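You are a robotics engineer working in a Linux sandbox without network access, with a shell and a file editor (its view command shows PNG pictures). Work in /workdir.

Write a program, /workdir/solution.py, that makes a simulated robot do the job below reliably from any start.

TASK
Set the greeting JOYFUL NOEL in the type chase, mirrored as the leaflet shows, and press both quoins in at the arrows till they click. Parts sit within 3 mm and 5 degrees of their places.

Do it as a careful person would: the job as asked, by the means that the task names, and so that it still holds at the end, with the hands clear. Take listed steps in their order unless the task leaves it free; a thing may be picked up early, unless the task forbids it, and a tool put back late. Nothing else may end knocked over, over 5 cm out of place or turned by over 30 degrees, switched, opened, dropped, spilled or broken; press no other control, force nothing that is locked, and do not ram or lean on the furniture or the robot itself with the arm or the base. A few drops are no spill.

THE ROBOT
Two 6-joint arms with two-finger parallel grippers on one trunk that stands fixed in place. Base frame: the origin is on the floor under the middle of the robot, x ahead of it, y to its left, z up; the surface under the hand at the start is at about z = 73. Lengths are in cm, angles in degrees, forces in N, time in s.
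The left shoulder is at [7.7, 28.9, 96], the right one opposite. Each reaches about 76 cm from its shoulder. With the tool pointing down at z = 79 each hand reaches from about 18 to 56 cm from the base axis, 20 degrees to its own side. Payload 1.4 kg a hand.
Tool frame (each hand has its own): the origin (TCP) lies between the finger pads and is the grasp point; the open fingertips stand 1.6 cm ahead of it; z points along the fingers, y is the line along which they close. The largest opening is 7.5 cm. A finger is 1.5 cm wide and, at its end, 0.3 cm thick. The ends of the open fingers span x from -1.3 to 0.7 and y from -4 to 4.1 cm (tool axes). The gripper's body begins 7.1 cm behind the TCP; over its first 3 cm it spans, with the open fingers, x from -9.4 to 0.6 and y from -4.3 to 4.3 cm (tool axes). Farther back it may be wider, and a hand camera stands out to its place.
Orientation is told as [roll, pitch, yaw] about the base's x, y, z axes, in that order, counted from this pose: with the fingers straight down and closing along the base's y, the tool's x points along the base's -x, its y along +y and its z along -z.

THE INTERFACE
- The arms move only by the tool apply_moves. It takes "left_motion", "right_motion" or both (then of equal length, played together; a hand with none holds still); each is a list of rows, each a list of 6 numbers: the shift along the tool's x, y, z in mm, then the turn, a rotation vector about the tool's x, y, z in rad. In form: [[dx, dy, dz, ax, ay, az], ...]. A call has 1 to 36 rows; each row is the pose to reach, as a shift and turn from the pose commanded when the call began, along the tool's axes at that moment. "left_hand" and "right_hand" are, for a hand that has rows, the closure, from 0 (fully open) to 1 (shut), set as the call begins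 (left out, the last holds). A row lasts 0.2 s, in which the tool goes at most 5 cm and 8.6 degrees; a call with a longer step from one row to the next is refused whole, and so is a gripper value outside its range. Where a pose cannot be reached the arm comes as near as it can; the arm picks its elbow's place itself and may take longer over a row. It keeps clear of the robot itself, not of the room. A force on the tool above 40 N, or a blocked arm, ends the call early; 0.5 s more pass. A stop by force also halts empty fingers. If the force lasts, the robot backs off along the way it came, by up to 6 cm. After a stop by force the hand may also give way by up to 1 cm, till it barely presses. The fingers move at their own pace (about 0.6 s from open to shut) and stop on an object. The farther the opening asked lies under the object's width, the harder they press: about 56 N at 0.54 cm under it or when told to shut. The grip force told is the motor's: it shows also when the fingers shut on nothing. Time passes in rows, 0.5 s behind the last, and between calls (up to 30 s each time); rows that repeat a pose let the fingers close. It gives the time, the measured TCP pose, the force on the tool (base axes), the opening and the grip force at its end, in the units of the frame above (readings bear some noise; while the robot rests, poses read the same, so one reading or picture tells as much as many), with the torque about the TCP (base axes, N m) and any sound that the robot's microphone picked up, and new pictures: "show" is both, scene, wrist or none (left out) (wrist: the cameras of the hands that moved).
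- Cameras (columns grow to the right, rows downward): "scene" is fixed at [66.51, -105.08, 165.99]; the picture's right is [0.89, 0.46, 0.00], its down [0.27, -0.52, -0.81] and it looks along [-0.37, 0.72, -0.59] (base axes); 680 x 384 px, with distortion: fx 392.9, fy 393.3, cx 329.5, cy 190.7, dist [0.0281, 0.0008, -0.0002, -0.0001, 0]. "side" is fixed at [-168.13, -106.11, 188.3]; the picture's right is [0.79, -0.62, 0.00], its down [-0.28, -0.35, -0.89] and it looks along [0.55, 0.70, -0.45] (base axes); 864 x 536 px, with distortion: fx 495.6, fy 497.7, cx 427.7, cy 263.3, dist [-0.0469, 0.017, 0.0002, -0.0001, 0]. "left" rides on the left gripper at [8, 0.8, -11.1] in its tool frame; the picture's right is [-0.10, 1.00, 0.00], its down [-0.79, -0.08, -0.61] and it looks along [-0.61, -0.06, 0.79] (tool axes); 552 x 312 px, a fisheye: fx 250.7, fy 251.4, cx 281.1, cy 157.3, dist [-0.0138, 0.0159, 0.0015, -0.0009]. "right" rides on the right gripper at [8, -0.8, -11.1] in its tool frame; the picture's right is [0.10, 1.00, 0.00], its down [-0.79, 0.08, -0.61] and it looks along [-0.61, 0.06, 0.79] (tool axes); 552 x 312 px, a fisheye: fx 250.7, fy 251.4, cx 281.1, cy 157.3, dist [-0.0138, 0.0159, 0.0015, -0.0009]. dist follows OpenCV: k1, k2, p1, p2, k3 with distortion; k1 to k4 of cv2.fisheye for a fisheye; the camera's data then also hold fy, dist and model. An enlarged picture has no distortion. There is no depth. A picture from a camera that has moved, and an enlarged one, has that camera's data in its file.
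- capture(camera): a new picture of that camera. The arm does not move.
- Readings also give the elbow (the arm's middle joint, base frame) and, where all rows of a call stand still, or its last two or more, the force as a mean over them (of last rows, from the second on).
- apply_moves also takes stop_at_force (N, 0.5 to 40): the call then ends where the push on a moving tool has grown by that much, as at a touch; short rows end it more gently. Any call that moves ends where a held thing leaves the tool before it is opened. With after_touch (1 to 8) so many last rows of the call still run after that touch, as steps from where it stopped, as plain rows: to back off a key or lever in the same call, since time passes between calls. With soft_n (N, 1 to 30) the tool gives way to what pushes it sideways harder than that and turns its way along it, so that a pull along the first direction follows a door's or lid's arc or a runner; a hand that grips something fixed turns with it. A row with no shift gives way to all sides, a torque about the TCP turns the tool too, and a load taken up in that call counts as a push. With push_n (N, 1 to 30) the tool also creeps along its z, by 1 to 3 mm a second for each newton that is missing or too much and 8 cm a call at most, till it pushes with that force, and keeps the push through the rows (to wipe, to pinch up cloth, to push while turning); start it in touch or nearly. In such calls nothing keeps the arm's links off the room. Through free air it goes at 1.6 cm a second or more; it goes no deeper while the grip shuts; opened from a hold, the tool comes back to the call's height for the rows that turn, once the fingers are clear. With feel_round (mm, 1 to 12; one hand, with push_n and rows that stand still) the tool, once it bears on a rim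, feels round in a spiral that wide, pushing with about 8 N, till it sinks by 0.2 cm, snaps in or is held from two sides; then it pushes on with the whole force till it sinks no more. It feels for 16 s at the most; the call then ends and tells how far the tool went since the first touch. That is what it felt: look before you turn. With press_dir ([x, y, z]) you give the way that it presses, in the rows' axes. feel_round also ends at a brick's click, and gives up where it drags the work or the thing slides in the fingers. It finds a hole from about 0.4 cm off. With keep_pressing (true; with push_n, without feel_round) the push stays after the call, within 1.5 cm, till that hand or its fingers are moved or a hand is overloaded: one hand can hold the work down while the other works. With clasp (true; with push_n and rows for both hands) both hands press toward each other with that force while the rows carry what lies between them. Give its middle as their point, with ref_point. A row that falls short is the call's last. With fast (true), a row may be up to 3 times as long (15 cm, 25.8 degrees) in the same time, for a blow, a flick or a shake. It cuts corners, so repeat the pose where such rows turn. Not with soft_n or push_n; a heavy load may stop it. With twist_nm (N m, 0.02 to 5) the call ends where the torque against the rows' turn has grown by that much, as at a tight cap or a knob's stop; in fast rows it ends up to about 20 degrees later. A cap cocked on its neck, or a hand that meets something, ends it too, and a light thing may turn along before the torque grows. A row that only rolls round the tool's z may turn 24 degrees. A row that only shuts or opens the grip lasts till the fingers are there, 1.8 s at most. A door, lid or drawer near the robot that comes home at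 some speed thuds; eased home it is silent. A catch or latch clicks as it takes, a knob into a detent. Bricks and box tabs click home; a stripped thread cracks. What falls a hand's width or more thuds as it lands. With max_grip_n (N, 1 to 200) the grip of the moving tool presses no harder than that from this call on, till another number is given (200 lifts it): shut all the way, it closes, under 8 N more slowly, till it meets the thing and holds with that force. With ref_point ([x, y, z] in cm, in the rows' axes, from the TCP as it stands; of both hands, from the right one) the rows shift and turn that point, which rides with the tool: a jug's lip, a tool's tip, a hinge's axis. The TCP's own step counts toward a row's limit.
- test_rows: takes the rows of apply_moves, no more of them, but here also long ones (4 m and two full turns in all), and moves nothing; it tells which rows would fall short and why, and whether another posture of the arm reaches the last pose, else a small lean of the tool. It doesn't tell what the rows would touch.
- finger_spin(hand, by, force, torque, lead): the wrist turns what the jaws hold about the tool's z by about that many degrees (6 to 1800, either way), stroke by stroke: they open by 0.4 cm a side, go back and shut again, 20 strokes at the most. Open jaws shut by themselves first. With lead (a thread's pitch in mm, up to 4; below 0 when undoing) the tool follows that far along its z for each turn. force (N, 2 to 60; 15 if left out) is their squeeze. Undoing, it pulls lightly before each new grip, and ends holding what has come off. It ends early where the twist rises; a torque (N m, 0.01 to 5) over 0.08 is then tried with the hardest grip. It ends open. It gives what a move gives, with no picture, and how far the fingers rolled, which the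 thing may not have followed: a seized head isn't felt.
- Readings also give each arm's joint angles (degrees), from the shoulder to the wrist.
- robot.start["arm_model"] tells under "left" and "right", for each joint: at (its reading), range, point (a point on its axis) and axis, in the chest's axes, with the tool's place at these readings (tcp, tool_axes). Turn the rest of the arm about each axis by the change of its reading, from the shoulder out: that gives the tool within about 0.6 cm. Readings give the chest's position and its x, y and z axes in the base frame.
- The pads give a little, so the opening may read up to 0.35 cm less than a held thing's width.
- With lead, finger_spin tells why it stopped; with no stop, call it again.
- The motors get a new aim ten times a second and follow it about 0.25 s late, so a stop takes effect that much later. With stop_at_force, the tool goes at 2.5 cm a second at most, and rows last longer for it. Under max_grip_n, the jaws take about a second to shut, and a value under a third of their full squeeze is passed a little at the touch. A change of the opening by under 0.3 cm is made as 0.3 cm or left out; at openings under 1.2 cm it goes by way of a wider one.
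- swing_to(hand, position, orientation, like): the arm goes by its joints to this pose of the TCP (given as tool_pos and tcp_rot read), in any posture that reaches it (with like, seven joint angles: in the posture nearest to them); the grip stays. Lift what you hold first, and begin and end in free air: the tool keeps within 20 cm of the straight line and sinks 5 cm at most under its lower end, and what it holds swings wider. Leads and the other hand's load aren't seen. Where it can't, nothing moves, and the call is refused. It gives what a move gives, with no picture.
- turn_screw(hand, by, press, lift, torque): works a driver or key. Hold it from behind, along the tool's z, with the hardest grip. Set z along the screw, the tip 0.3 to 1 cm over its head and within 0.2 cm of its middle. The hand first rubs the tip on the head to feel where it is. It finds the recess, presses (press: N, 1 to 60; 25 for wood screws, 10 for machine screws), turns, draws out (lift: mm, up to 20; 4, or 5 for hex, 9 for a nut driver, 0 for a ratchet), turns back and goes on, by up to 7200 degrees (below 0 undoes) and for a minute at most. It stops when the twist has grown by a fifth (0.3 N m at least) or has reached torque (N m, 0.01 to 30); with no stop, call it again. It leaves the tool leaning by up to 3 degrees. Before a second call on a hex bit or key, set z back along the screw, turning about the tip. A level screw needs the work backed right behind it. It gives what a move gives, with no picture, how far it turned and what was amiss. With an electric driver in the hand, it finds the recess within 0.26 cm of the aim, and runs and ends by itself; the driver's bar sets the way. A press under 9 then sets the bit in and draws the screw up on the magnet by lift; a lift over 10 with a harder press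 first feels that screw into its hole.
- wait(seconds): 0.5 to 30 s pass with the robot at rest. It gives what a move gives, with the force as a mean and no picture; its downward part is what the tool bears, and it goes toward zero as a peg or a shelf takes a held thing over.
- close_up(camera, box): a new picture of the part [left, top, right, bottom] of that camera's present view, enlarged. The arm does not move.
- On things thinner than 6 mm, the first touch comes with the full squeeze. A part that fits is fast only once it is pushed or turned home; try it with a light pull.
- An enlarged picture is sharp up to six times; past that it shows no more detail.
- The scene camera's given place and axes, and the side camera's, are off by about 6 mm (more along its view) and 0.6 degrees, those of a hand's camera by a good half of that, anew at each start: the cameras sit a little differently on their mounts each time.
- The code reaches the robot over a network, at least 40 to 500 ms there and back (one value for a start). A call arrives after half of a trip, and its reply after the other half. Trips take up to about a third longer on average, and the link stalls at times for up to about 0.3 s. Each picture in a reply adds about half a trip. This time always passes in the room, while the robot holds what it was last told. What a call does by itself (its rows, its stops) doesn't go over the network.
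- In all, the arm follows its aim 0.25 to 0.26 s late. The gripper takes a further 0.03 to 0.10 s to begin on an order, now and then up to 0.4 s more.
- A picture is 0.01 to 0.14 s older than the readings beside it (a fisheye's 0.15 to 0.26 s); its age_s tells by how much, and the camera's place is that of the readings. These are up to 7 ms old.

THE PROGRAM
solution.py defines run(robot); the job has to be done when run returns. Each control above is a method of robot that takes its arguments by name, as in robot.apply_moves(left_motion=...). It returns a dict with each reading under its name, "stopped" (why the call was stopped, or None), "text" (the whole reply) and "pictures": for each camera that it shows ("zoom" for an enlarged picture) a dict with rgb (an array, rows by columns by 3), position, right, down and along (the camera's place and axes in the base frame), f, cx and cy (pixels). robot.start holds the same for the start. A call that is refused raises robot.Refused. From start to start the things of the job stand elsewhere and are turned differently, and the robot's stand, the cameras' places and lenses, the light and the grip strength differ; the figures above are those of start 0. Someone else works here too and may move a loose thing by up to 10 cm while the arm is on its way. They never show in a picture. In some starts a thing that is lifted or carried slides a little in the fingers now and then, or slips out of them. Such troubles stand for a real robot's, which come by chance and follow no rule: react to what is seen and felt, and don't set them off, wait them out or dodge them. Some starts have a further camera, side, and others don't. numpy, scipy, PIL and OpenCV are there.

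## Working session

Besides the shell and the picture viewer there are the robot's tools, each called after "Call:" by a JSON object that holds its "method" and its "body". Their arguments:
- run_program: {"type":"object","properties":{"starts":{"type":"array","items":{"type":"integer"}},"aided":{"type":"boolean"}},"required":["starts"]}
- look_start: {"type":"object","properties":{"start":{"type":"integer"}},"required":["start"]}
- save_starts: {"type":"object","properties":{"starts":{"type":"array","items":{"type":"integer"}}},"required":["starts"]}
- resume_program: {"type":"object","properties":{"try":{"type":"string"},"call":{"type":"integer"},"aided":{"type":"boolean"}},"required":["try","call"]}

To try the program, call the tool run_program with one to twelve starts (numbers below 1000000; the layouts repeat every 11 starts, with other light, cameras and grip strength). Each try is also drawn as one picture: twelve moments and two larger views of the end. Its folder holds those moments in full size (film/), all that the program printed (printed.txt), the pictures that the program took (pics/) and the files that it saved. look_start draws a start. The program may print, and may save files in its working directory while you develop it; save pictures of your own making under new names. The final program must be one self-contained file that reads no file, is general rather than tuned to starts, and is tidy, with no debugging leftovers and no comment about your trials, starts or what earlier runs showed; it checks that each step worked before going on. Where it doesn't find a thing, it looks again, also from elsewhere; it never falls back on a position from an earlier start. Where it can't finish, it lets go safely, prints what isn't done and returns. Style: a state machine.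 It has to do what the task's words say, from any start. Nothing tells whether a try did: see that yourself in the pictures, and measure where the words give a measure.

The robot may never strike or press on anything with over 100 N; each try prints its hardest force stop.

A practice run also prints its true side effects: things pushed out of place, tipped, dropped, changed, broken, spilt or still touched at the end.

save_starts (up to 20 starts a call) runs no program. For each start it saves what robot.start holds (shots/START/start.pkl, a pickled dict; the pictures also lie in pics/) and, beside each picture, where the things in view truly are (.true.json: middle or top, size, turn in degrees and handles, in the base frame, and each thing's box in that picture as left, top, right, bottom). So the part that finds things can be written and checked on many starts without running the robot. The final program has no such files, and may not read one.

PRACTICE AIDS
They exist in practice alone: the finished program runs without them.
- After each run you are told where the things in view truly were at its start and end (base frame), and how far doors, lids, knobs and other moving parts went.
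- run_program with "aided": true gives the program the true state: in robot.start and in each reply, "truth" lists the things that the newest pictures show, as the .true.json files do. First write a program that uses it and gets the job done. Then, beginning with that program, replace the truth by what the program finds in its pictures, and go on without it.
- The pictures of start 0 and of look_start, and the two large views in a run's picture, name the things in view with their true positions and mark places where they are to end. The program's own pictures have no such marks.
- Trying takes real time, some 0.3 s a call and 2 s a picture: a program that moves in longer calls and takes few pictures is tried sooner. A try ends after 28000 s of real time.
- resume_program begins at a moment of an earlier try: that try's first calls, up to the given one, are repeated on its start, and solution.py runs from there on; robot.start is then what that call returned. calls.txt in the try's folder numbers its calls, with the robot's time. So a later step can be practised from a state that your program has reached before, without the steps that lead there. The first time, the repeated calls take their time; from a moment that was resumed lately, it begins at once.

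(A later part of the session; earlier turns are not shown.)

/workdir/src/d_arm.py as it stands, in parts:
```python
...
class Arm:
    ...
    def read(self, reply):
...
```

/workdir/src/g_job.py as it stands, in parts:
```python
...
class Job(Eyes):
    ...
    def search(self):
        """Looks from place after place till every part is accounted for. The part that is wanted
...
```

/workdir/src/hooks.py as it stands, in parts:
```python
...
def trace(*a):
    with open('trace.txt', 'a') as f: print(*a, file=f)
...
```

```bash
cd /workdir; cat src/b_shapes.py; cat src/hooks.py; cat dev/sum.py; ls runs | tail -15
```

```text
# -------------------------------------------------------------------------------------- shapes


class Solid:
    """A convex body. Each edge holds its two ends and the normals of its two faces."""

    def __init__(self, corners):
        self.corners = np.array(corners, float)
        hull = ConvexHull(self.corners)
        planes = hull.equations
        distinct = np.unique(planes.round(4) + 0.0, axis=0, return_index=True)[1]
        self.normals, self.offsets = planes[distinct, :3], -planes[distinct, 3]
        self.edges = np.array([
            [*self.corners[np.delete(hull.simplices[f], k)], planes[f, :3], planes[g, :3]]
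            for f, around in enumerate(hull.neighbors) for k, g in enumerate(around)
            if g > f and planes[f, :3] @ planes[g, :3] < 0.9999])
        low, high = self.corners.min(0), self.corners.max(0)
        self.middle, self.half = (low + high) / 2, (high - low) / 2

    def hides(self, eye, points, grow):
        """Which of the points the body, grown on all sides, hides from the eye."""
        slope = (points - eye) @ self.normals.T
        reach = (self.offsets + grow - self.normals @ eye) / np.where(slope == 0, 1e-12, slope)
        enter = np.where(slope < 0, reach, 0).max(1, initial=0)
        return enter < np.where(slope >= 0, reach, 1).min(1, initial=1)


def cuboid(xs, ys, zs):
    return Solid(grid(xs, ys, zs))


def prism(section, ys):
    """A section in x and z, drawn out along y."""
    return Solid([(x, y, z) for x, z in section for y in ys])


def tapered(*corners):
    """A body with a rectangular section at the height of each of these corners."""
    return Solid([corner * sides for corner in corners for sides in grid((1, -1), (1, -1), (1,))])


def outline_edges(outline, height):
    """Edges of a flat figure that lies to the left of its outline."""
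    a = np.c_[outline, np.full(len(outline), height)]
    b = np.roll(a, -1, axis=0)
    return np.stack([a, b, np.tile(UP, (len(a), 1)), 1e-3 * unit(np.cross(b - a, UP)) - UP], 1)


def arc(y, radius, start, end):
    return [(radius * np.cos(a), y + radius * np.sin(a)) for a in np.linspace(start, end, 7) * DEG]


def letter_outlines():
    """The raised figures as they stand on the blocks, that is mirrored."""
    w, h, stroke = 0.98, 1.51, 0.53
    i, k, c = w - stroke, h - stroke, h - w
    stem_top = [(w, h), (-w, h), (-w, k), (i, k)]
    foot = [(i, -k), (-w, -k), (-w, -h), (w, -h)]
    half_n = [(w, -h), (w, h), (i, h), (-i, -0.3), (-i, h)]
    bowl, inner_bowl = arc(-c, w, 180, 360), arc(-c, i, 360, 180)

    def crossbar(y):
        return [(i, y + stroke / 2), (-0.66, y + stroke / 2), (-0.66, y - stroke / 2),
                (i, y - stroke / 2)]

    return {
        "L": [[(w, h), (i, h)] + foot],
        "E": [stem_top + crossbar(0.0) + foot],
        "F": [stem_top + crossbar(0.095) + [(i, -h), (w, -h)]],
        "U": [bowl + [(w, h), (i, h)] + inner_bowl + [(-i, h), (-w, h)]],
        "J": [bowl + [(w, -0.27), (i, -0.27)] + inner_bowl + [(-i, h), (-w, h)]],
        "O": [bowl + arc(c, w, 0, 180), inner_bowl + arc(c, i, 180, 0)],
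        "Y": [[(w, h), (0.43, h), (0, 0.61), (-0.43, h), (-w, h), (-0.265, -0.05), (-0.265, -h),
               (0.265, -h), (0.265, -0.05)]],
        "N": [half_n + [(-x, -y) for x, y in half_n]],
        "star": [[(r * np.cos(a), r * np.sin(a))
                  for r, a in zip([1.15, 0.53] * 5, np.arange(90, 450, 36) * DEG)]],
    }


def ornament_outline():
    """The rule's figure: a line through five diamonds."""
    line, diamond, side = 0.1, 0.45, []
    for y in np.arange(-2, 3) * 3.0:
        side += [(line, y - diamond + line), (diamond, y), (line, y + diamond - line)]
    side = [(line, -8.0)] + side + [(line, 8.0)]
    return [side + [(-x, -y) for x, y in side]]


class Shape:
    """A kind of thing: its solids, its edges (inked ones marked) and its printed figure."""

    def __init__(self, name, solids, edges=None, outlines=(), two_way=False):
        self.name, self.solids, self.two_way = name, solids, two_way
        self.half = solids[0].half
        self.corners = solids[0].corners
        self.edges = solids[0].edges if edges is None else edges
        self.inked = np.zeros(len(self.edges), bool)
        self.printed = bool(outlines)
        if outlines:
            self.add_figure(outlines)
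        self.hull = Solid(grid(*np.c_[-self.half, self.half + UP * RELIEF * self.printed]))

    def add_figure(self, outlines):
        top = self.half[2] + RELIEF
        figure = np.concatenate([outline_edges(o, top) for o in outlines])
        self.edges = np.concatenate([self.edges, figure])
        self.inked = np.r_[self.inked, np.ones(len(figure), bool)]
        spots = grid(*[np.linspace(-h, h, 2 * int(h / 0.2) + 1) for h in self.half[:2]])
        depth = np.array([[cv2.pointPolygonTest(np.float32(o), tuple(p), True) for p in spots]
                          for o in outlines])
        depth = np.minimum(depth[0], -depth[1]) if len(outlines) > 1 else depth[0]
        spots = np.c_[spots, np.full(len(spots), top)]
        self.ink_spots, self.bare_spots = spots[depth > 0.07], spots[depth < -0.1]
        self.ink_middle = spots[depth > 0].mean(0)
        self.ink_area = sum(cv2.contourArea(np.float32(o), oriented=True) for o in outlines)


RELIEF = 0.3
BLOCK = tapered((1.2, 1.8, -1.0), (1.3, 1.9, -0.87), (1.3, 1.9, 1.0))
LETTERS = {name: Shape(name, [BLOCK], outlines=outlines, two_way=name in "ON")
           for name, outlines in letter_outlines().items()}
RULE = Shape("rule", [cuboid((-0.6, 0.6), (-8.6, 8.6), (-1, 1))], outlines=ornament_outline(),
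             two_way=True)
QUOIN = Shape("quoin", [tapered((0.4, 1.72, -1.25), (0.8, 1.9, -0.45), (0.8, 1.9, 1.16), (0.72, 1.82, 1.25))],
              two_way=True)

CHASE_HALF, CHASE_TOP, CHASE_FLOOR = np.array([7.07, 10.3]), 1.6, 0.55
ROW_X, ROW_END = 3.66, 8.69
ARROWS = [[(x, -8.95), (x - 0.72, -10.05), (x + 0.72, -10.05)] for x in (ROW_X, -ROW_X)]


def chase_shape():
    def bar(a, b, length):
        low, high, bevel = min(a, b), max(a, b), 0.12
        section = [(x, z) for x in (low, high) for z in (CHASE_FLOOR, CHASE_TOP - bevel)]
        return prism(section + [(low + bevel, CHASE_TOP), (high - bevel, CHASE_TOP)],
                     (-length, length))

    bars = []
    for side in (1, -1):
        end = bar(side * ROW_END, side * CHASE_HALF[Y], CHASE_HALF[X])
        bars += [Solid(end.corners[:, [Y, X, Z]]), bar(side * 5.61, side * CHASE_HALF[X], ROW_END),
                 bar(side * 0.64, side * 1.71, ROW_END)]
    edges = np.concatenate([b.edges for b in bars])
    edges = edges[(np.linalg.norm(edges[:, 0] - edges[:, 1], axis=1) > 5) & (edges[:, 0, Z] > 1)]
    arrows = [outline_edges(a, CHASE_TOP + 0.03) for a in ARROWS]
    return Shape("chase", bars, np.concatenate([edges] + arrows))


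CHASE = chase_shape()
CHASE_BLOCK = Shape("chase", [cuboid(*np.outer(CHASE_HALF, (-1, 1)), (0.1, CHASE_TOP - 0.05))])
CHASE_BED = cuboid(*np.outer(CHASE_HALF, (-1, 1)), (0, CHASE_FLOOR))
CLEATS = [cuboid((-8.1, -7.1), (-2.6, 2.6), (0, 0.9)), cuboid((7.1, 8.1), (-2.6, 2.6), (0, 0.9)),
          cuboid((-2.6, 2.6), (-11.3, -10.3), (0, 0.9)), cuboid((-2.6, 2.6), (10.3, 11.3), (0, 0.9))]
TABLE_TOP = -0.9
SLAB = cuboid((-14.7, 41), (-32, 32), (TABLE_TOP, 0))
TABLE = cuboid((-42, 30), (-70, 70), (-10, TABLE_TOP))
LEAFLET = cuboid((0, 12), (-21, 21), (-6, 32))
LEAFLET_POSE = shift(15.2, 0, 0) @ turn(Y, 25 * DEG)

Slot = namedtuple("Slot", "shape pose row")


def forme():
    """The places of the parts, in the order in which the leaflet sets them."""
    def row(x, names):
        slots, y = [], ROW_END
        for shape in [LETTERS[n] for n in names] + [QUOIN]:
            middle = y - shape.half[X] if shape is not QUOIN else -ROW_END + shape.half[X] + 0.08
            pose = shift(x, middle, CHASE_FLOOR + shape.half[Z]) @ turn(Z, -90 * DEG)
            slots.append(Slot(shape, pose, "far" if x > 0 else "near"))
            y -= 2 * shape.half[X]
        return slots

    rule = Slot(RULE, shift(0, 0, CHASE_FLOOR + RULE.half[Z]), "middle")
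    return row(ROW_X, "LUFYOJ") + [rule] + row(-ROW_X, ["star", *"LEON", "star"])


FORME = forme()

# The hand, in the TCP's frame. A finger's profile: z, the x of its slanted side, its thickness.
MAX_OPENING = 7.5
FINGER_BACK = 0.65
FINGER = np.array([(1.6, -0.55, 0.25), (-1.0, -3.1, 0.62), (-3.1, -5.1, 1.5), (-4.6, -8.7, 2.2),
                   (-7.1, -9.4, 2.2)])
TIP = np.array([0.05, 0.0, 1.6])
PALM = cuboid((-9.4, 0.8), (-4.5, 4.5), (-10, -6))
FINGER_SOLIDS = {side: [Solid([(x, side * y, z) for z, front, thick in FINGER[k:k + 2]
                               for x in (FINGER_BACK, front) for y in (0, thick)])
                        for k in range(len(FINGER) - 1)] for side in (1, -1)}
HAND_BULK = [((x, y, z), 0.7) for x, z in ((9.1, -10.3), (10.4, -12.1), (7.2, -11.7)) for y in (-2.2, 0, 2.2)]
HAND_BULK += [((x, y, z), 0.7) for x in (-9.4, -6, -3, 0.7) for y in (-4.5, -2, 0, 2, 4.5) for z in (-7.1, -10)]
HAND_BULK += [((4, 0, -13), 2.5), ((-4.4, 0, -16.6), 5.0), ((-4.4, 0, -22), 5.0)]


# ---- development hooks
import pickle, time, traceback
np.set_printoptions(linewidth=200, suppress=True, precision=2)
LOG = []
MMD = np.array([10, 10, 10, 57.3, 57.3, 57.3])
JOB = None
def trace(*a):
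    with open('trace.txt', 'a') as f: print(*a, file=f)
def _wrap(cls, name, after):
    f = getattr(cls, name)
    def g(self, *a, **k):
        r = f(self, *a, **k); after(self, r, *a, **k); return r
    setattr(cls, name, g)
def describe(shape, pose):
    return '%s(%.2f,%.2f,%.2f|%.0f t%.0f)' % (shape.name, *pose[:3, 3], np.arctan2(-pose[0, 1], pose[1, 1]) / DEG, np.arccos(np.clip(pose[2, 2], -1, 1)) / DEG)
def att(T):
    return '(%.1f,%.1f,%.1f y%.0f p%.0f r%.0f)' % (*carry(T, TIP), np.degrees(np.arctan2(-T[0, 1], T[1, 1])), np.degrees(np.arctan2(-T[2, 0], -T[2, 2])), np.degrees(np.arcsin(T[2, 1])))
def world_step(A, B):
    return np.r_[B[:3, 3] - A[:3, 3], Rotation.from_matrix(B[:3, :3] @ A[:3, :3].T).as_rotvec()] * MMD
NP = [0]
def _pic(arm, pic, box):
    NP[0] += 1
    ok, jpg = cv2.imencode('.png', pic['rgb'])
    LOG.append(dict(kind='pic', n=NP[0], arm=arm.name, q=arm.q.copy(), png=jpg, pic={k: v for k, v in pic.items() if k != 'rgb'}, opening=arm.opening, eye=arm.tcp @ arm.mount, mount=arm.mount, t=arm.reply['time'], fits=[],
                    parts=[(p.shape.name, p.pose, p.certainty, p.slot is not None) for p in JOB.bench.parts]))
_wrap(Arm, 'picture', _pic)
def lastpic(): return next(e for e in LOG[::-1] if e['kind'] == 'pic')
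_send0 = Arm.send
REASON = ['']
_anchor0 = Arm.anchor
def _anchor(arm, *a):
    REASON[0] = ' | '.join(l[:200] for l in arm.reply.get('text', '').splitlines() if not l.startswith(('left_', 'right_', 'chest', 'time'))); _anchor0(arm, *a)
Arm.anchor = _anchor
def _send(arm, aims, opening=None, **k):
    try: _send0(arm, aims, opening, **k)
    except Interrupted as e:
        trace('   INTERRUPTED', e, 'open', arm.opening, att(arm.tcp), (arm.q / DEG).round(), REASON[0]); raise
    finally:
        LOG.append(dict(kind='move', arm=arm.name, q=arm.q.copy(), aims=np.array(aims), t=arm.reply['time'], state=STATE[0], tcp=arm.tcp, opening=arm.opening, text=arm.reply['text'], force=arm.reply[arm.name + '_force']))
    snd = [l for l in arm.reply['text'].splitlines() if 'heard' in l]
    if snd: trace('   SOUND', snd)
    if STATE[0] in VERBOSE: trace('     move t%.1f n%d' % (arm.reply['time'], len(aims)), att(arm.tcp), 'z%.2f' % carry(arm.tcp, TIP)[2], 'w%.2f' % arm.opening, 'F', arm.reply[arm.name + '_force'], 'lag', (arm.aim - arm.q) / DEG)
Arm.send = _send
VERBOSE = ()
_settle0 = Arm.settle
def _settle(arm, goal, tol=0.25, opening=None):
    n = len(LOG); _settle0(arm, goal, tol, opening)
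    if STATE[0] == 'insert' or len(LOG) - n > 2: trace('   settle', len(LOG) - n, world_step(goal, arm.tcp), 'droop', arm.droop / DEG)
Arm.settle = _settle
def _slide(arm, r, *poses, **k):
    if STATE[0] in ('insert', 'put_down') and k.get('pace', 1) < 1: trace('   slide', world_step(poses[-1], arm.tcp), 'part z %.2f' % (arm.tcp @ inv(JOB.hold))[2, 3])
_wrap(Arm, 'slide', _slide)
def _grip(arm, r, opening): trace('   grip %.2f -> %.2f' % (opening, arm.opening), arm.reply[arm.name + '_grip_force'])
_wrap(Arm, 'grip', _grip)
_learn = Arm.learn
def learn(arm, view, chase):
    before = to_step(chase.pose); eye = inv(chase.pose) @ view.eye; lastpic()['fits'].append(('chase', inv(view.eye) @ chase.pose, chase.score)); _learn(arm, view, chase)
    if STATE[0] not in ('get_ready', 'survey', 'search'): trace('   learn #%d' % NP[0], arm.name[0], 's%.2f v%.2f' % (chase.score, chase.in_view), before * MMD, '->', to_step(view.eye @ inv(eye)) * MMD)
Arm.learn = learn
_track = track
def track(view, shape, guess, *a, **k):
    import sys
    fit = _track(view, shape, guess, *a, **k)
    if sys._getframe(1).f_code.co_name != 'update':
        lastpic()['fits'].append((shape.name, inv(view.eye) @ fit.pose, fit.score)); lastpic()['guess'] = inv(view.eye) @ guess
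        trace('   track #%d' % NP[0], shape.name, 's%.2f v%.2f' % (fit.score, fit.in_view), world_step(guess, fit.pose))
    return fit
_fit_held = fit_held
def fit_held(view, shape, seat):
    fit = _fit_held(view, shape, seat)
    lastpic()['fits'].append((shape.name, inv(view.eye) @ fit.pose, fit.score)); lastpic()['guess'] = inv(view.eye) @ seat
    trace('   held #%d' % NP[0], shape.name, 's%.1f' % fit.score, world_step(seat, fit.pose))
    return fit
def _check(job, pose, view, part):
    if pose is not None: trace('   CHECK', job.part.shape.name, world_step(job.slot.pose, pose)[:5], 'lean %.1f' % (lean_of(pose) / DEG))
_wrap(Job, 'measure', _check)
STATE = ['']
def _run(job):
    global JOB
    JOB, state = job, job.begin
    t0 = time.time()
    try:
        while state:
            n = STATE[0] = state.__name__
            extra = ''
            if n == 'take': extra = '%s %s %.1f %s open %.1f' % (describe(job.part.shape, job.part.pose), job.pick.arm.name, job.pick.cost, att(job.part.pose @ job.pick.grip), job.pick.opening) + ' SKEW' * int(distance(job.pick.grip, job.pick.hold)[1] > .01)
            if n in ('insert', 'put_down'): extra = '%s %s cost %.1f' % (describe(job.part.shape, job.drop.pose), att(job.drop.pose @ job.hold), job.drop.cost)
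            if n in ('inspect', 'lost'): extra = describe(job.part.shape, job.part.pose) + ' %.2f' % job.part.certainty
            if n == 'search': extra = str([s.name for s in job.bench.missing()])
            if n == 'choose' and job.slot is None: extra = ' '.join(describe(p.shape, p.pose) + '%.2f' % p.certainty for p in job.bench.parts)
            if n != 'choose' or extra: trace(n.upper(), 't%.0f #%d' % (max(a.reply['time'] for a in job.arms), NP[0]), extra)
            try: state = state()
            except Interrupted as e: state = job.recover; trace('   interrupted:', e)
    except Exception:
        trace(traceback.format_exc()); print(traceback.format_exc())
    trace('END real %.0f s, %d pictures, %d moves' % (time.time() - t0, NP[0], len(LOG) - NP[0]))
    pickle.dump(dict(log=LOG, arms={a.name: dict(base=a.model.base, errors=a.model.errors, mount=a.mount, read_mount=a.read_mount, sights=[tuple(s) for s in a.model.sights]) for a in job.arms},
                     parts=[(p.shape.name, p.pose, p.certainty) for p in job.bench.parts]), open('log.pkl', 'wb'))
Job.run = _run
def _way(pl, r, arm, hold, goal): trace('   way', len(r), att(r[0]))
_wrap(Planner, 'way_in', _way)
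# sum.py RUN : one-line-per-event digest of anything unusual
import sys,glob,re
for d in sorted(glob.glob(f'/workdir/runs/{sys.argv[1]}*')):
    L=open(d+'/trace.txt').read().splitlines(); out=[]; hops=0; n=0; cur=''; chk=[]
    for i,l in enumerate(L):
        w=l.split()
        if not w: continue
        if w[0]=='TAKE': n+=1; cur=w[3].split('(')[0]
        if w[0]=='INSERT':
            k=0
            for m in L[i+1:]:
                if not m.startswith(' '): break
                k+=m.strip().startswith('settle')
            if k>1: out.append(f'{cur}:{k}hops{w[2]}')
        if w[0] in('LOST','RECOVER','REJECT','FINISH') or w[0]=='PRESS' and cur!='quoin' or w[0]=='SEARCH' and '[]' not in l: out.append(w[0]+w[2]+(''.join(w[3:]) if w[0]=='SEARCH' else ':'+cur))
        if w[0]=='INTERRUPTED' or w[0]=='interrupted:': out.append(' '.join(w[:6]))
        if w[0]=='SOUND' and 'snap' not in l: out.append(l.strip())
        if w[0]=='held':
            v=[float(x) for x in re.findall(r'-?\d+\.\d*',l[l.index('['):])]; s=float(w[3][1:])
            if max(abs(v[0]),abs(v[2]))>4 or abs(v[4])>4 or s<3: out.append(f'held{w[1]}:{w[2]} s{s:.0f}({v[0]:.0f},{v[2]:.0f},{v[4]:.0f})')
        if w[0]=='CHECK' and l.startswith(' '):
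            v=[float(x) for x in re.findall(r'-?\d+\.\d*',l[l.index('['):])]
            if w[1]!='quoin': chk.append(v)
            else: out.append('q(%.0f,%.0f)'%(v[2],v[5]))
        if 'Error' in l: out.append(l)
    print(d.split('/')[-1],n,'picks;',L[-1][4:30],'| chk |y|%.1f z%.1f..%.1f lean%.1f |'%(max(abs(v[1]) for v in chk),min(v[2] for v in chk),max(v[2] for v in chk),max(v[5] for v in chk)) if chk else '',' '.join(out))
034_start80087
034_start90098
035_start50054
036_start50054
037_start121000
037_start132001
037_start143002
037_start154003
037_start165004
037_start176005
037_start187006
037_start198007
037_start209008
037_start220009
037_start231010
```

```bash
cd /workdir; cat src/d_arm.py; cat dev/p2.py; cat dev/q1.py
```

```text
# ---------------------------------------------------------------------------------------- arms

WIDE_BOX = [141, 0, 421, 240]
FISHEYE_SIZE = np.array([552, 312])
Sight = namedtuple("Sight", "q tcp information")


class ArmModel:
    """Where an arm truly is for its read joint angles, learnt from its camera's views of the
    chase: the place of its base, small errors in each link, its sag and its encoders' gains."""

    LINK_DOUBT = np.array([[0.2] * 3 + [4 * DEG if k == axis else 0.5 * DEG for k in (X, Y, Z)]
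                           for axis in AXES])
    DOUBT = np.r_[30, 30, 1.5, 0.5 * DEG, 0.5 * DEG, 20 * DEG, LINK_DOUBT.ravel(), [2 * DEG] * 4, [0.01] * 6]

    def __init__(self, base):
        self.base, self.errors, self.sights = base, np.zeros(len(self.DOUBT)), []

    def pose(self, q, errors=None):
        errors = self.errors if errors is None else errors
        links = from_step(errors[..., :42].reshape(-1, 6)).reshape(errors.shape[:-1] + (7, 4, 4))
        slopes = np.cumsum(q[..., 1:4], -1) - (0, FOREARM_BEND, 0)
        loads = np.cumsum((np.sin(slopes) * (0.8, 0.47, 0.08))[..., ::-1], -1)[..., ::-1]
        q = q + errors[..., 46:] * (q - (JOINT_LOW + JOINT_HIGH) / 2)
        q[..., 1:4] += errors[..., 42:45] * loads
        q[..., 4] += errors[..., 45] * 0.06 * np.sin(q[..., 4])
        T = self.base @ links[..., 0, :, :]
        for k, axis in enumerate(AXES):
            T = T @ turn(axis, q[..., k]) @ (links[..., k + 1, :, :] @ LINKS[k])
        return T

    def root(self):
        return self.base @ from_step(self.errors[:6])

    def joints(self, T, rounds=4):
        """The read joint angles at which the TCP truly has the pose(s)."""
        nominal = inv(self.root()) @ T
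        for _ in range(rounds):
            q = inverse(nominal)
            nominal = forward(q) @ inv(self.pose(q)) @ T
        return inverse(nominal)

    def learn(self, q, tcp, information):
        """Takes in a TCP pose that was measured against the chase."""
        spread = 30 * np.linalg.inv(information + 1e-3 * np.eye(6)) + np.diag([0.02] * 3 + [1e-3] * 3) ** 2
        self.sights.append(Sight(q, tcp, np.linalg.inv(spread)))
        qs, tcps, weights = map(np.array, zip(*self.sights))
        nudges = np.r_[np.zeros((1, len(self.DOUBT))), 1e-5 * np.eye(len(self.DOUBT))]
        for tolerance in (1e6, 1e3, 100, 30, 30):
            seen = self.pose(qs[:, None], self.errors + nudges) @ inv(tcps)[:, None]
            steps = to_step(seen.reshape(-1, 4, 4)).reshape(len(qs), -1, 6)
            misses, J = steps[:, 0], (steps[:, 1:] - steps[:, :1]) / 1e-5
            misfit = np.einsum("ni,nij,nj->n", misses, weights, misses)
            trust = 1 / (1 + misfit / tolerance) ** 2 if len(qs) > 3 else np.ones(len(qs))
            pulls = J @ weights * trust[:, None, None]
            self.errors = self.errors - np.linalg.solve(
                np.einsum("nai,nbi->ab", pulls, J) + stiffness_of(self.DOUBT),
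                np.einsum("nai,ni->a", pulls, misses) + self.errors / self.DOUBT ** 2)


class Interrupted(Exception):
    """The robot ended a motion early."""


def camera_pose(picture):
    axes = np.array([picture[key] for key in ("right", "down", "along")]).T
    return frame(Rotation.from_matrix(axes).as_matrix(), picture["position"])


class Arm:
    """One arm with its gripper and camera. Its joints trail their aim by friction, so q is what
    they read and aim is what they were told."""

    def __init__(self, robot, name, work):
        self.robot, self.name, self.side = robot, name, 1 if name == "left" else -1
        self.shoulder = shift(robot.start["chest position"]) @ shift(6, 30 * self.side, 0)
        self.model = ArmModel(inv(work) @ self.shoulder)
        self.clicks = 0
        self.read(robot.start)
        self.aim, self.droop, self.shunned = self.q, np.zeros(6), []
        self.lens = robot.start["pictures"][name]
        self.read_mount = inv(self.shoulder @ forward(self.q)) @ camera_pose(self.lens)
        self.mount = self.read_mount

    @property
    def tcp(self):
        return self.model.pose(self.q)

    def read(self, reply):
        turned = Rotation.from_euler("xyz", reply[self.name + "_tcp_rot"], degrees=True)
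        tcp = inv(self.shoulder) @ frame(turned.as_matrix(), reply[self.name + "_tool_pos"]) @ DOWNWARD
        q = inverse(tcp)
        q[1:4] = np.array(reply[self.name + "_joint angles"])[[1, 3, 4]] * DEG
        self.q, self.opening = blend(q, 0.04 * DEG, tcp), reply[self.name + "_grip_width"]
        self.reply = reply
        self.listen(reply)

    def listen(self, reply):
        """Counts the clicks of quoins that go home, less the pops of those that come loose again."""
        heard = " ".join(line for line in reply.get("text", "").splitlines() if line.startswith("heard"))
        self.clicks += heard.count("snap") + heard.count("click") - heard.count("pop")

    def anchor(self, rise=0.0):
        """Gives the arm an absolute aim at, or just above, where it is."""
        aim = inverse(shift(0, 0, rise) @ forward(self.q))
        tcp = self.shoulder @ forward(aim) @ inv(DOWNWARD)
        angles = Rotation.from_matrix(tcp[:3, :3]).as_euler("xyz", degrees=True)
        try:
            self.read(self.robot.swing_to(hand=self.name, position=tcp[:3, 3].tolist(),
                                          orientation=angles.tolist()))
            self.aim = aim
        except self.robot.Refused:
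            self.aim = self.q

    def send(self, aims, opening=None):
        """Plays the joint aims as rows, one each 0.2 s."""
        hand = {} if opening is None else {self.name + "_hand": float(np.clip(1 - opening / MAX_OPENING, 0, 1))}
        for first in range(0, len(aims), 36):
            part = np.clip(aims[first:first + 36], JOINT_LOW - 1.5 * DEG, JOINT_HIGH + 2.5 * DEG)
            rows = to_step(inv(forward(self.aim)) @ forward(part)) * (10, 10, 10, 1, 1, 1)
            try:
                self.read(self.robot.apply_moves(**{self.name + "_motion": rows.tolist()}, **hand))
                trouble = self.reply["stopped"] or "out of reach" in self.reply["text"]
            except self.robot.Refused as refusal:
                trouble = refusal
            if trouble:
                self.anchor()
                raise Interrupted(trouble)
            self.aim = part[-1]

    def aims_along(self, waypoints, pace):
        """Aims that take the joints through the waypoints, leading each by its friction."""
        aims, q, aim = [], self.q, self.aim
        for goal in waypoints:
            lead = np.where(np.abs(goal - q) > 0.03 * DEG, np.sign(goal - q) * JOINT_FRICTION,
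                            np.clip(aim - q - self.droop, -JOINT_FRICTION, JOINT_FRICTION))
            line = forward(np.linspace(aim, goal + lead + self.droop, 9))
            length, angle = distance(line[:-1], line[1:])
            count = int(8 * max(length.max() / pace, angle.max() / min(5 * pace, 7.5) / DEG)) + 1
            aims += list(np.linspace(aim, goal + lead + self.droop, count + 1)[1:])
            q, aim = goal, aims[-1]
        return aims

    def move(self, waypoints, pace=4.0, opening=None, pause=1):
        aims = self.aims_along(waypoints, pace)
        self.send(aims + aims[-1:] * pause, opening)

    def slide(self, *poses, pace=1.0):
        self.move(self.line(*poses), pace)

    def line(self, *poses):
        """Waypoints on straight lines from the TCP through the poses."""
        start, points = self.tcp, []
        for goal in poses:
            step = to_step(inv(start) @ goal)
            count = int(np.linalg.norm(step[:3]) / 1.5) + 1
            points += [start @ from_step(step * k / count) for k in range(1, count + 1)]
            start = goal
        qs = self.model.joints(np.array(points))
        if joint_room(qs).min() < -8 * DEG:
            raise Interrupted("out of reach")
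        return list(qs)

    def settle(self, goal, tolerance=0.25, opening=None):
        """Goes to the pose through free air, making up for the joints' droop if it falls short."""
        for _ in range(4):
            waypoints = self.line(goal)
            self.move(waypoints, 1.0, opening)
            if np.linalg.norm((self.tcp - goal)[:3, 3] * (1, 1, 0.7)) < tolerance:
                break
            self.droop = np.clip(self.droop + 0.4 * (waypoints[-1] - self.q), -1.5 * DEG, 1.5 * DEG)

    def grip(self, opening):
        self.send([self.aim] * (2 + int(abs(opening - self.opening) / 2)), opening)

    def ramp(self, aim):
        """Shifts the aim gently, to build up a push or to take it back."""
        self.send(list(np.linspace(self.aim, aim, 9)[1:]) + [aim])

    def pushing(self, q, force):
        """The aim at which the TCP, held at q, pushes with that force (work frame, N)."""
        wrench = np.r_[np.asarray(force, float) @ self.model.pose(q)[:3, :3] / 100, 0, 0, 0]
        torque = wrench @ tool_jacobian(q)
        return q + torque / JOINT_SPRING + np.clip(torque / JOINT_SPRING, -JOINT_FRICTION, JOINT_FRICTION)

    def box_around(self, point, half):
        """The part of the camera's view, that many pixels to each side of a point in the TCP's frame."""
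        seen = carry(inv(self.mount), point)
        angle = np.arctan2(np.hypot(*seen[:2]), seen[Z])
        middle = unit(seen[:2]) * angle * self.lens["f"] + (self.lens["cx"], self.lens["cy"])
        middle = np.clip(middle, half, FISHEYE_SIZE - half)
        return [int(v) for v in np.r_[middle - half, middle + half]]

    def picture(self, box):
        """An enlarged picture. Pictures are older than the readings, so the arm first has to rest."""
        for _ in range(4):
            before = self.q
            self.read(self.robot.wait(seconds=0.5))
            if distance(forward(before), forward(self.q))[0] < 0.3:
                break
        reply = self.robot.close_up(camera=self.name, box=box)
        picture = reply["pictures"]["zoom"]
        self.listen(reply)
        self.q = blend(self.q, 0.1 * DEG, inv(self.shoulder) @ camera_pose(picture) @ inv(self.read_mount))
        return picture

    def look(self, box=WIDE_BOX):
        picture = self.picture(box)
        return View(picture, self.tcp @ self.mount, moved(inv(self.mount), hand_bodies(self.opening)))

    def learn(self, view, chase):
        """Improves the arm's model by a fit of the chase in the newest view, and the view by it."""
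        self.model.learn(self.q, inv(chase.pose) @ view.eye @ inv(self.mount), chase.information)
        view.eye = self.tcp @ self.mount
# random layouts: is there a pick chain for every part?
exec(open('/workdir/dev/lib.py').read())
def att(T):
    return '(%.0f,%.0f y%.0f p%.0f r%.0f)'%(*T[:2,3],np.degrees(np.arctan2(-T[0,1],T[1,1])),np.degrees(np.arctan2(-T[2,0],-T[2,2])),np.degrees(np.arcsin(T[2,1])))
def desc(p): return '%s(%.1f,%.1f|%.0f t%.0f)'%(p.shape.name,*p.pose[:2,3],np.degrees(np.arctan2(-p.pose[0,1],p.pose[1,1])),np.degrees(np.arccos(p.pose[2,2].clip(-1,1))))
def place(shape,x,y,yaw):
    base=turn(Z,yaw)@(ON_SIDES[0] if shape is QUOIN else np.eye(4))
    dx,dy=-14.7-x,abs(y)-32; out=max(dx,dy); way=np.array([-1.,0,0]) if dx>dy else np.array([0,np.sign(y),0.])
    if shape.name in LETTERS and out>2.5: base=turn(Z,yaw)@ON_SIDES[0]
    elif shape is not RULE and out>0: base=from_step(np.r_[0,0,0,np.cross(UP,way)*22*DEG])@base
    T=shift(x,y,0)@base; P=carry(T,shape_points(shape)); return shift(0,0,(ground_height(P)-P[:,Z]).max())@T
def layout(rng):
    parts=[]
    for shape in [RULE,QUOIN,QUOIN]+[s.shape for s in FORME if s.shape.name in LETTERS]:
        for _ in range(5000):
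            x,y=(rng.uniform(-5,11.5),rng.uniform(11,32)) if shape is RULE else (rng.uniform(3,13.6),rng.uniform(-33,-7)) if shape is QUOIN else (rng.uniform(-18.5,13.6),rng.uniform(-35,35))
            T=place(shape,x,y,rng.uniform(0,6.283)); P=carry(T,shape_points(shape))
            if gaps(P,[Body(CHASE_BLOCK.hull,np.eye(4))]).min()<(2.4 if shape is RULE else 1.8) or P[:,X].max()>(15.5 if P[np.argmax(P[:,X]),Y]**2<22**2 else 18.5): continue
            if parts and gaps(P,[Body(p.shape.hull,p.pose) for p in parts]).min()<2.0: continue
            parts.append(Part(shape,T,1)); break
    return parts
def one(seed):
    s=seed%11; D=pickle.load(open(rundir(s)+'/log.pkl','rb'))
    class R: start=pickle.load(open(f'/workdir/shots/{s}/start.pkl','rb'))
    j=Job(R)
    for a in j.arms: d=D['arms'][a.name]; a.model=ArmModel(d['base']); a.model.errors=d['errors']; a.mount=d['mount']
    j.bench.parts=layout(np.random.default_rng(seed)); P=j.planner; out=[]; n=0
    for slot in FORME:
        P.aim(slot)
        for k in range(6):
            pk=min([P.best_pick(p) for p in j.bench.loose(slot.shape)],key=lambda p:p.cost); part=pk.part
            if pk.arm is None:
                near=min((gaps(carry(part.pose,shape_points(part.shape)),[Body(o.shape.hull,o.pose)]).min(),desc(o)) for o in j.bench.parts if o is not part)
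                keep=j.bench.parts; j.bench.parts=[part]; alone=P.best_pick(part).cost; j.bench.parts=keep
                out.append('NOPICK %s k%d near %.1f %s alone %.1f'%(desc(part),k,*near,alone)); break
            j.bench.remove(part); d=P.best_drop(pk.arm,pk.hold); n+=1; j.bench.parts.append(part)
            if d.pose is None: out.append('NODROP '+desc(part)); break
            if d.into_slot: break
            part.pose=levelled(part.shape,d.pose,True,15*DEG)
        else: out.append('LOOP '+desc(part))
        part.pose=slot.pose; part.slot=slot
    print(seed,n,'picks',out,flush=True)
if __name__=='__main__':
    for seed in eval(sys.argv[1]): one(seed)
import sys,glob,re
rows=[]
for d in sorted(sum([glob.glob(f'/workdir/runs/{a}*') for a in sys.argv[1:]],[])):
    L=open(d+'/trace.txt').read().splitlines()
    for i,l in enumerate(L):
        if l.startswith('INSERT') and 'quoin' in l:
            m=re.search(r'quoin\(([-\d.]+),[-\d.]+,([\d.]+).*\(([-\d.]+),([-\d.]+),([\d.]+) y(-?\d+) p(-?\d+)',l); sl=[]; res='none'
            arm=[x for x in L[:i] if x.startswith('TAKE')][-1].split()[5][0]
            for x in L[i+1:]:
                if x.startswith('   slide'): sl.append(float(x.split()[-1]))
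                if x.startswith('   CHECK quoin'): v=[float(t) for t in re.findall(r'-?\d+\.\d*',x)]; res='%.0f/%.0f'%(v[2],v[5]); break
                if x.startswith(('REJECT','CARRY')): break
            rows.append((float(m[2]),int(m[7]),'%s%s p%s tip%.1f in%.2f%s:%s'%(arm,'F' if float(m[1])>0 else 'N',m[7],float(m[5])-float(m[2]),sl[-1]-float(m[2]),'x%d'%len(sl)*(len(sl)>1),res)))
import itertools
for z,g in itertools.groupby(sorted(rows),key=lambda r:r[0]): print(z,' | '.join(r[2] for r in g))
```

```bash
cd /workdir; for r in runs/02[568]_* runs/034_* runs/037_*; do python - "$r" <<'E'
import sys,re
d=sys.argv[1]
try: L=open(d+'/trace.txt').read().splitlines()
except: sys.exit()
out=[]
for i,l in enumerate(L):
    if l.startswith('TAKE') and ' quoin' in l:
        m=re.search(r'quoin\(([-\d.]+),([-\d.]+),([-\d.]+)\|(-?\d+) t(\d+)\) (\w+) ([\d.]+) \(([-\d.]+),([-\d.]+),([-\d.]+) y(-?\d+) p(-?\d+)',l)
        w='';res=''
        for x in L[i+1:]:
            if x.startswith('   grip 0.00') and not w: w=x.split()[3]
            if 'left the tool' in x and 'INTERRUPTED' in x: res+='SLIP'
            if x.startswith('INSERT'): res+='ins(p%s,z%s)'%(re.search(r' p(-?\d+)',x)[1],re.search(r'quoin\([-\d.]+,[-\d.]+,([\d.]+)',x)[1]); 
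            if x.startswith('PUT_DOWN'): res+='put'
            if x.startswith(('TAKE','PRESS','NUDGE','CHECK','LOST')): break
        out.append('t%s p%s dz%.1f w%s %s'%(m[5],m[12],float(m[10])-float(m[3]),w,res))
print(d.split('/')[-1],' | '.join(out))
E
done; grep -l "left the tool" runs/*/trace.txt
```

```text
025_start12 t90 p40 dz0.2 w  | t90 p35 dz-0.1 w3.72 put | t90 p-35 dz0.1 w3.72 ins(p53,z2.55) | t90 p35 dz-0.1 w2.42 put | t90 p50 dz0.2 w3.72 ins(p-40,z2.55)
025_start13 t90 p35 dz-0.1 w2.40 put | t90 p-35 dz0.1 w3.70 ins(p55,z2.55) | t90 p50 dz0.2 w3.67 put | t90 p-35 dz0.1 w3.70 ins(p56,z2.55)
025_start14 
025_start15 t91 p51 dz0.0 w3.70 ins(p-39,z2.30) | t90 p10 dz-0.2 w3.70 put | t90 p-35 dz0.1 w3.70 ins(p55,z2.55) | t10 p0 dz0.6 w  | t2 p-2 dz0.0 w3.70 ins(p1,z2.30)
026_start16 t90 p30 dz0.1 w3.69 put | t90 p-35 dz0.1 w  | t90 p-35 dz0.1 w  | t83 p15 dz-0.0 w2.39 put | t90 p50 dz0.2 w3.69 ins(p-41,z2.30) | t93 p-0 dz0.0 w2.42 put | t90 p50 dz0.2 w3.69 ins(p-41,z2.30)
026_start17 t89 p31 dz0.2 w3.72 put | t90 p-35 dz0.1 w3.71 ins(p55,z2.55) | t90 p45 dz0.2 w3.88 put | t90 p-35 dz0.1 w3.70 ins(p55,z2.30)ins(p52,z2.30)
026_start18 t90 p50 dz0.2 w  | t90 p35 dz-0.1 w2.39 put | t90 p-30 dz0.1 w3.71 ins(p60,z2.55) | t90 p51 dz0.0 w3.73 put | t0 p20 dz-0.3 w3.73 ins(p21,z2.30)
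026_start19 t90 p50 dz0.2 w3.69 ins(p-40,z2.55) | t90 p-35 dz0.1 w3.90 ins(p55,z3.00)
026_start20 t90 p45 dz0.0 w3.70 put | t0 p30 dz0.5 w1.48 ins(p30,z3.00) | t90 p45 dz0.2 w3.70 put | t90 p-35 dz0.1 w3.71 ins(p53,z2.55)
026_start21 t91 p19 dz0.1 w3.70 put | t90 p-35 dz0.1 w3.71 ins(p55,z2.55) | t90 p25 dz-0.2 w2.40 put | t90 p-30 dz0.1 w3.71 ins(p59,z3.00)ins(p58,z2.80)put | t0 p-30 dz-0.1 w3.71 ins(p-29,z2.30)ins(p-29,z2.30)put | t0 p-30 dz-0.1 w3.71 ins(p-30,z2.30)ins(p-30,z2.30)put | t0 p-30 dz-0.1 w3.73 ins(p-27,z2.80)ins(p-27,z2.80)put | t0 p-30 dz-0.1 w3.73 ins(p-26,z2.80)ins(p-26,z2.80)put | t0 p-30 dz-0.1 w  | t22 p-13 dz-0.1 w1.54 put | t0 p-30 dz-0.1 w3.73 ins(p-25,z2.30)ins(p-25,z2.80)put
026_start22 t91 p51 dz-0.0 w3.70 ins(p-35,z2.30) | t90 p50 dz0.2 w3.72 ins(p-41,z2.30)
026_start23 t90 p40 dz0.2 w3.67 put | t90 p-35 dz0.1 w3.70 ins(p55,z2.55) | t90 p35 dz-0.1 w2.41 put | t90 p50 dz0.2 w3.70 ins(p-36,z2.30)
028_start1101 t90 p40 dz0.2 w3.69 put | t90 p-35 dz0.1 w3.72 ins(p53,z2.55) | t90 p35 dz-0.1 w2.41 put | t90 p50 dz0.0 w3.69 ins(p-40,z1.80)
028_start2203 t90 p40 dz-0.2 w3.73 ins(p-50,z2.30) | t90 p30 dz0.2 w3.70 put | t90 p-35 dz0.1 w3.70 ins(p54,z2.55)
028_start3305 t90 p30 dz0.1 w3.70 put | t90 p-35 dz0.1 w  | t98 p-38 dz0.3 w3.70 ins(p59,z2.55) | t83 p16 dz-0.0 w2.39 put | t90 p50 dz0.0 w3.69 ins(p-41,z1.80)
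028_start4407 t90 p35 dz-0.1 w2.39 put | t90 p-30 dz0.4 w3.70 ins(p60,z2.80) | t91 p51 dz0.2 w3.67 put | t0 p20 dz-0.3 w  | t0 p20 dz-0.3 w  | t0 p20 dz-0.4 w  | t0 p20 dz-0.3 w3.72 ins(p20,z2.30)
028_start5509 t90 p45 dz0.0 w3.70 put | t0 p25 dz0.2 w1.55 ins(p25,z3.05) | t90 p45 dz0.2 w3.70 put | t90 p-35 dz0.1 w3.73 ins(p55,z2.55)
028_start6600 t91 p51 dz0.0 w  | t90 p50 dz0.0 w3.70 ins(p-40,z2.30) | t90 p55 dz0.1 w3.70 ins(p-36,z1.80)
028_start7702 t90 p30 dz-0.1 w2.41 put | t90 p50 dz0.0 w3.71 ins(p-40,z1.80) | t90 p50 dz0.2 w3.67 put | t90 p-35 dz0.1 w3.71 ins(p56,z2.30)
028_start8804 t90 p50 dz0.0 w3.70 ins(p-40,z2.30) | t90 p10 dz-0.2 w3.70 put | t90 p-35 dz0.1 w3.70 ins(p52,z2.55)
034_start10010 t91 p51 dz0.0 w3.72 ins(p-40,z2.05) | t90 p50 dz0.1 w3.70 ins(p-41,z1.80)
034_start100109 t90 p45 dz0.1 w3.68 put | t0 p25 dz0.2 w1.51 ins(p25,z3.05) | t70 p40 dz0.4 w  | t90 p45 dz0.2 w3.68 put | t90 p-35 dz0.1 w3.71 ins(p55,z2.30)
034_start110120 t90 p20 dz0.1 w3.71 put | t90 p-35 dz0.1 w3.71 ins(p55,z2.55) | t90 p20 dz-0.2 w2.41 put | t90 p50 dz0.0 w3.67 ins(p-41,z2.05) | t61 p30 dz0.1 w3.71 ins(p-29,z1.80)
034_start20021 t90 p40 dz0.2 w3.68 put | t90 p-35 dz0.1 w3.71 ins(p54,z2.55) | t29 p54 dz-0.1 w6.36  | t29 p-29 dz-0.2 w3.74 put | t0 p-30 dz0.2 w  | t0 p-30 dz0.1 w  | t11 p-36 dz0.1 w  | t0 p-30 dz0.1 w3.72 ins(p-29,z2.30) | t90 p35 dz-0.1 w2.39 put | t90 p50 dz0.0 w3.71 ins(p-41,z1.80)
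034_start30032 t90 p35 dz-0.2 w2.41 put | t90 p50 dz0.0 w3.70 ins(p-40,z1.80) | t90 p50 dz0.3 w3.67 put | t90 p-35 dz0.1 w3.70 ins(p52,z2.55)
034_start40043 t90 p40 dz0.1 w3.93 ins(p-51,z2.80) | t21 p53 dz0.4 w4.72  | t0 p55 dz0.3 w3.71 ins(p54,z1.80) | t90 p30 dz0.2 w3.71 put | t90 p-35 dz0.1 w3.71 ins(p55,z2.30)
034_start50054 t90 p50 dz0.0 w3.71 ins(p-40,z2.30) | t29 p49 dz-0.1 w6.36  | t29 p14 dz0.3 w3.81 put | t0 p-30 dz0.2 w  | t19 p39 dz0.4 w  | t1 p-30 dz0.1 w  | t1 p-30 dz0.1 w3.72 ins(p-37,z2.80) | t90 p10 dz-0.2 w3.72 put | t90 p-35 dz0.1 w3.72 ins(p55,z2.55) | t1 p-0 dz-0.1 w3.71 ins(p0,z1.80)
034_start60065 t90 p30 dz0.2 w3.72 put | t90 p-35 dz0.1 w3.72 ins(p55,z2.55) | t83 p16 dz-0.1 w2.40 put | t90 p50 dz0.0 w3.68 ins(p-40,z1.80)
034_start70076 t90 p30 dz0.1 w3.70 put | t90 p-35 dz0.1 w3.70 ins(p55,z2.55) | t37 p50 dz0.3 w  | t30 p43 dz0.3 w4.00 ins(p45,z2.30) | t90 p45 dz0.2 w3.70 put | t90 p-35 dz0.1 w3.70 ins(p55,z2.55) | t36 p28 dz0.1 w  | t34 p8 dz0.5 w3.81 ins(p10,z1.80)
034_start80087 t90 p50 dz0.2 w3.71 put | t0 p50 dz-0.1 w3.71 ins(p49,z3.05) | t90 p35 dz-0.1 w2.42 put | t90 p-30 dz0.1 w3.71 ins(p59,z2.30)
034_start90098 t90 p50 dz0.0 w3.69 ins(p-41,z1.80) | t90 p-35 dz0.2 w3.89 ins(p55,z3.05) | t90 p-40 dz0.0 w3.69 ins(p50,z1.80)
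037_start121000 t91 p51 dz0.0 w3.70 SLIP | t90 p50 dz0.1 w3.70 ins(p-40,z2.05) | t90 p50 dz0.0 w3.70 ins(p-40,z2.05)
037_start132001 t90 p40 dz0.2 w3.69 put | t90 p-35 dz0.1 w3.70 ins(p54,z2.05) | t90 p30 dz-0.1 w2.40 put | t90 p50 dz0.0 w3.70 ins(p-41,z1.80)
037_start143002 t90 p35 dz-0.1 w2.41 put | t90 p50 dz0.0 w3.70 ins(p-39,z1.80) | t90 p50 dz0.3 w3.70 put | t90 p-35 dz0.1 w3.74 ins(p53,z2.05)
037_start154003 t90 p50 dz0.2 w3.69 put | t90 p-30 dz0.1 w3.72 ins(p60,z2.30) | t90 p30 dz0.1 w3.72 put | t90 p-35 dz0.1 w3.72 ins(p54,z2.05)
037_start165004 t90 p50 dz0.0 w3.68 ins(p-40,z2.30) | t90 p10 dz-0.3 w3.72 put | t90 p-35 dz0.1 w3.68 ins(p55,z1.80)
037_start176005 t90 p30 dz0.1 w3.70 put | t90 p-35 dz0.1 w3.70 ins(p54,z2.05) | t83 p37 dz0.1 w3.70 put | t90 p-35 dz0.1 w3.70 ins(p54,z2.05)
037_start187006 t90 p30 dz0.2 w3.67 put | t90 p-35 dz0.1 w3.71 ins(p55,z2.05) | t90 p45 dz0.2 w3.67 put | t90 p-35 dz0.1 w3.71 ins(p54,z2.05)
037_start198007 t90 p50 dz0.3 w3.66 put | t90 p-30 dz0.1 w3.70 ins(p59,z2.05) | t90 p35 dz-0.1 w2.41 put | t90 p-30 dz0.1 w3.70 ins(p59,z2.30)
037_start209008 t90 p50 dz0.0 w3.70 ins(p-40,z1.80) | t90 p25 dz-0.2 w2.40 put | t90 p-35 dz0.4 w3.70 ins(p54,z2.30)
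037_start220009 t90 p45 dz0.0 w3.70 put | t0 p30 dz0.7 w1.48 SLIP | t0 p30 dz0.7 w1.48 SLIP | t90 p55 dz-0.8 w  | t90 p55 dz-0.7 w  | t90 p55 dz-0.8 w1.52 put | t0 p30 dz0.7 w1.50 SLIP
037_start231010 t90 p20 dz0.1 w3.70 put | t90 p-35 dz0.1 w3.70 SLIP | t91 p-36 dz0.1 w3.70 put | t0 p-30 dz0.3 w3.73 ins(p-29,z2.05) | t90 p20 dz-0.3 w2.42 put | t90 p50 dz0.0 w3.70 ins(p-40,z1.80)
runs/037_start121000/trace.txt
runs/037_start220009/trace.txt
runs/037_start231010/trace.txt
```

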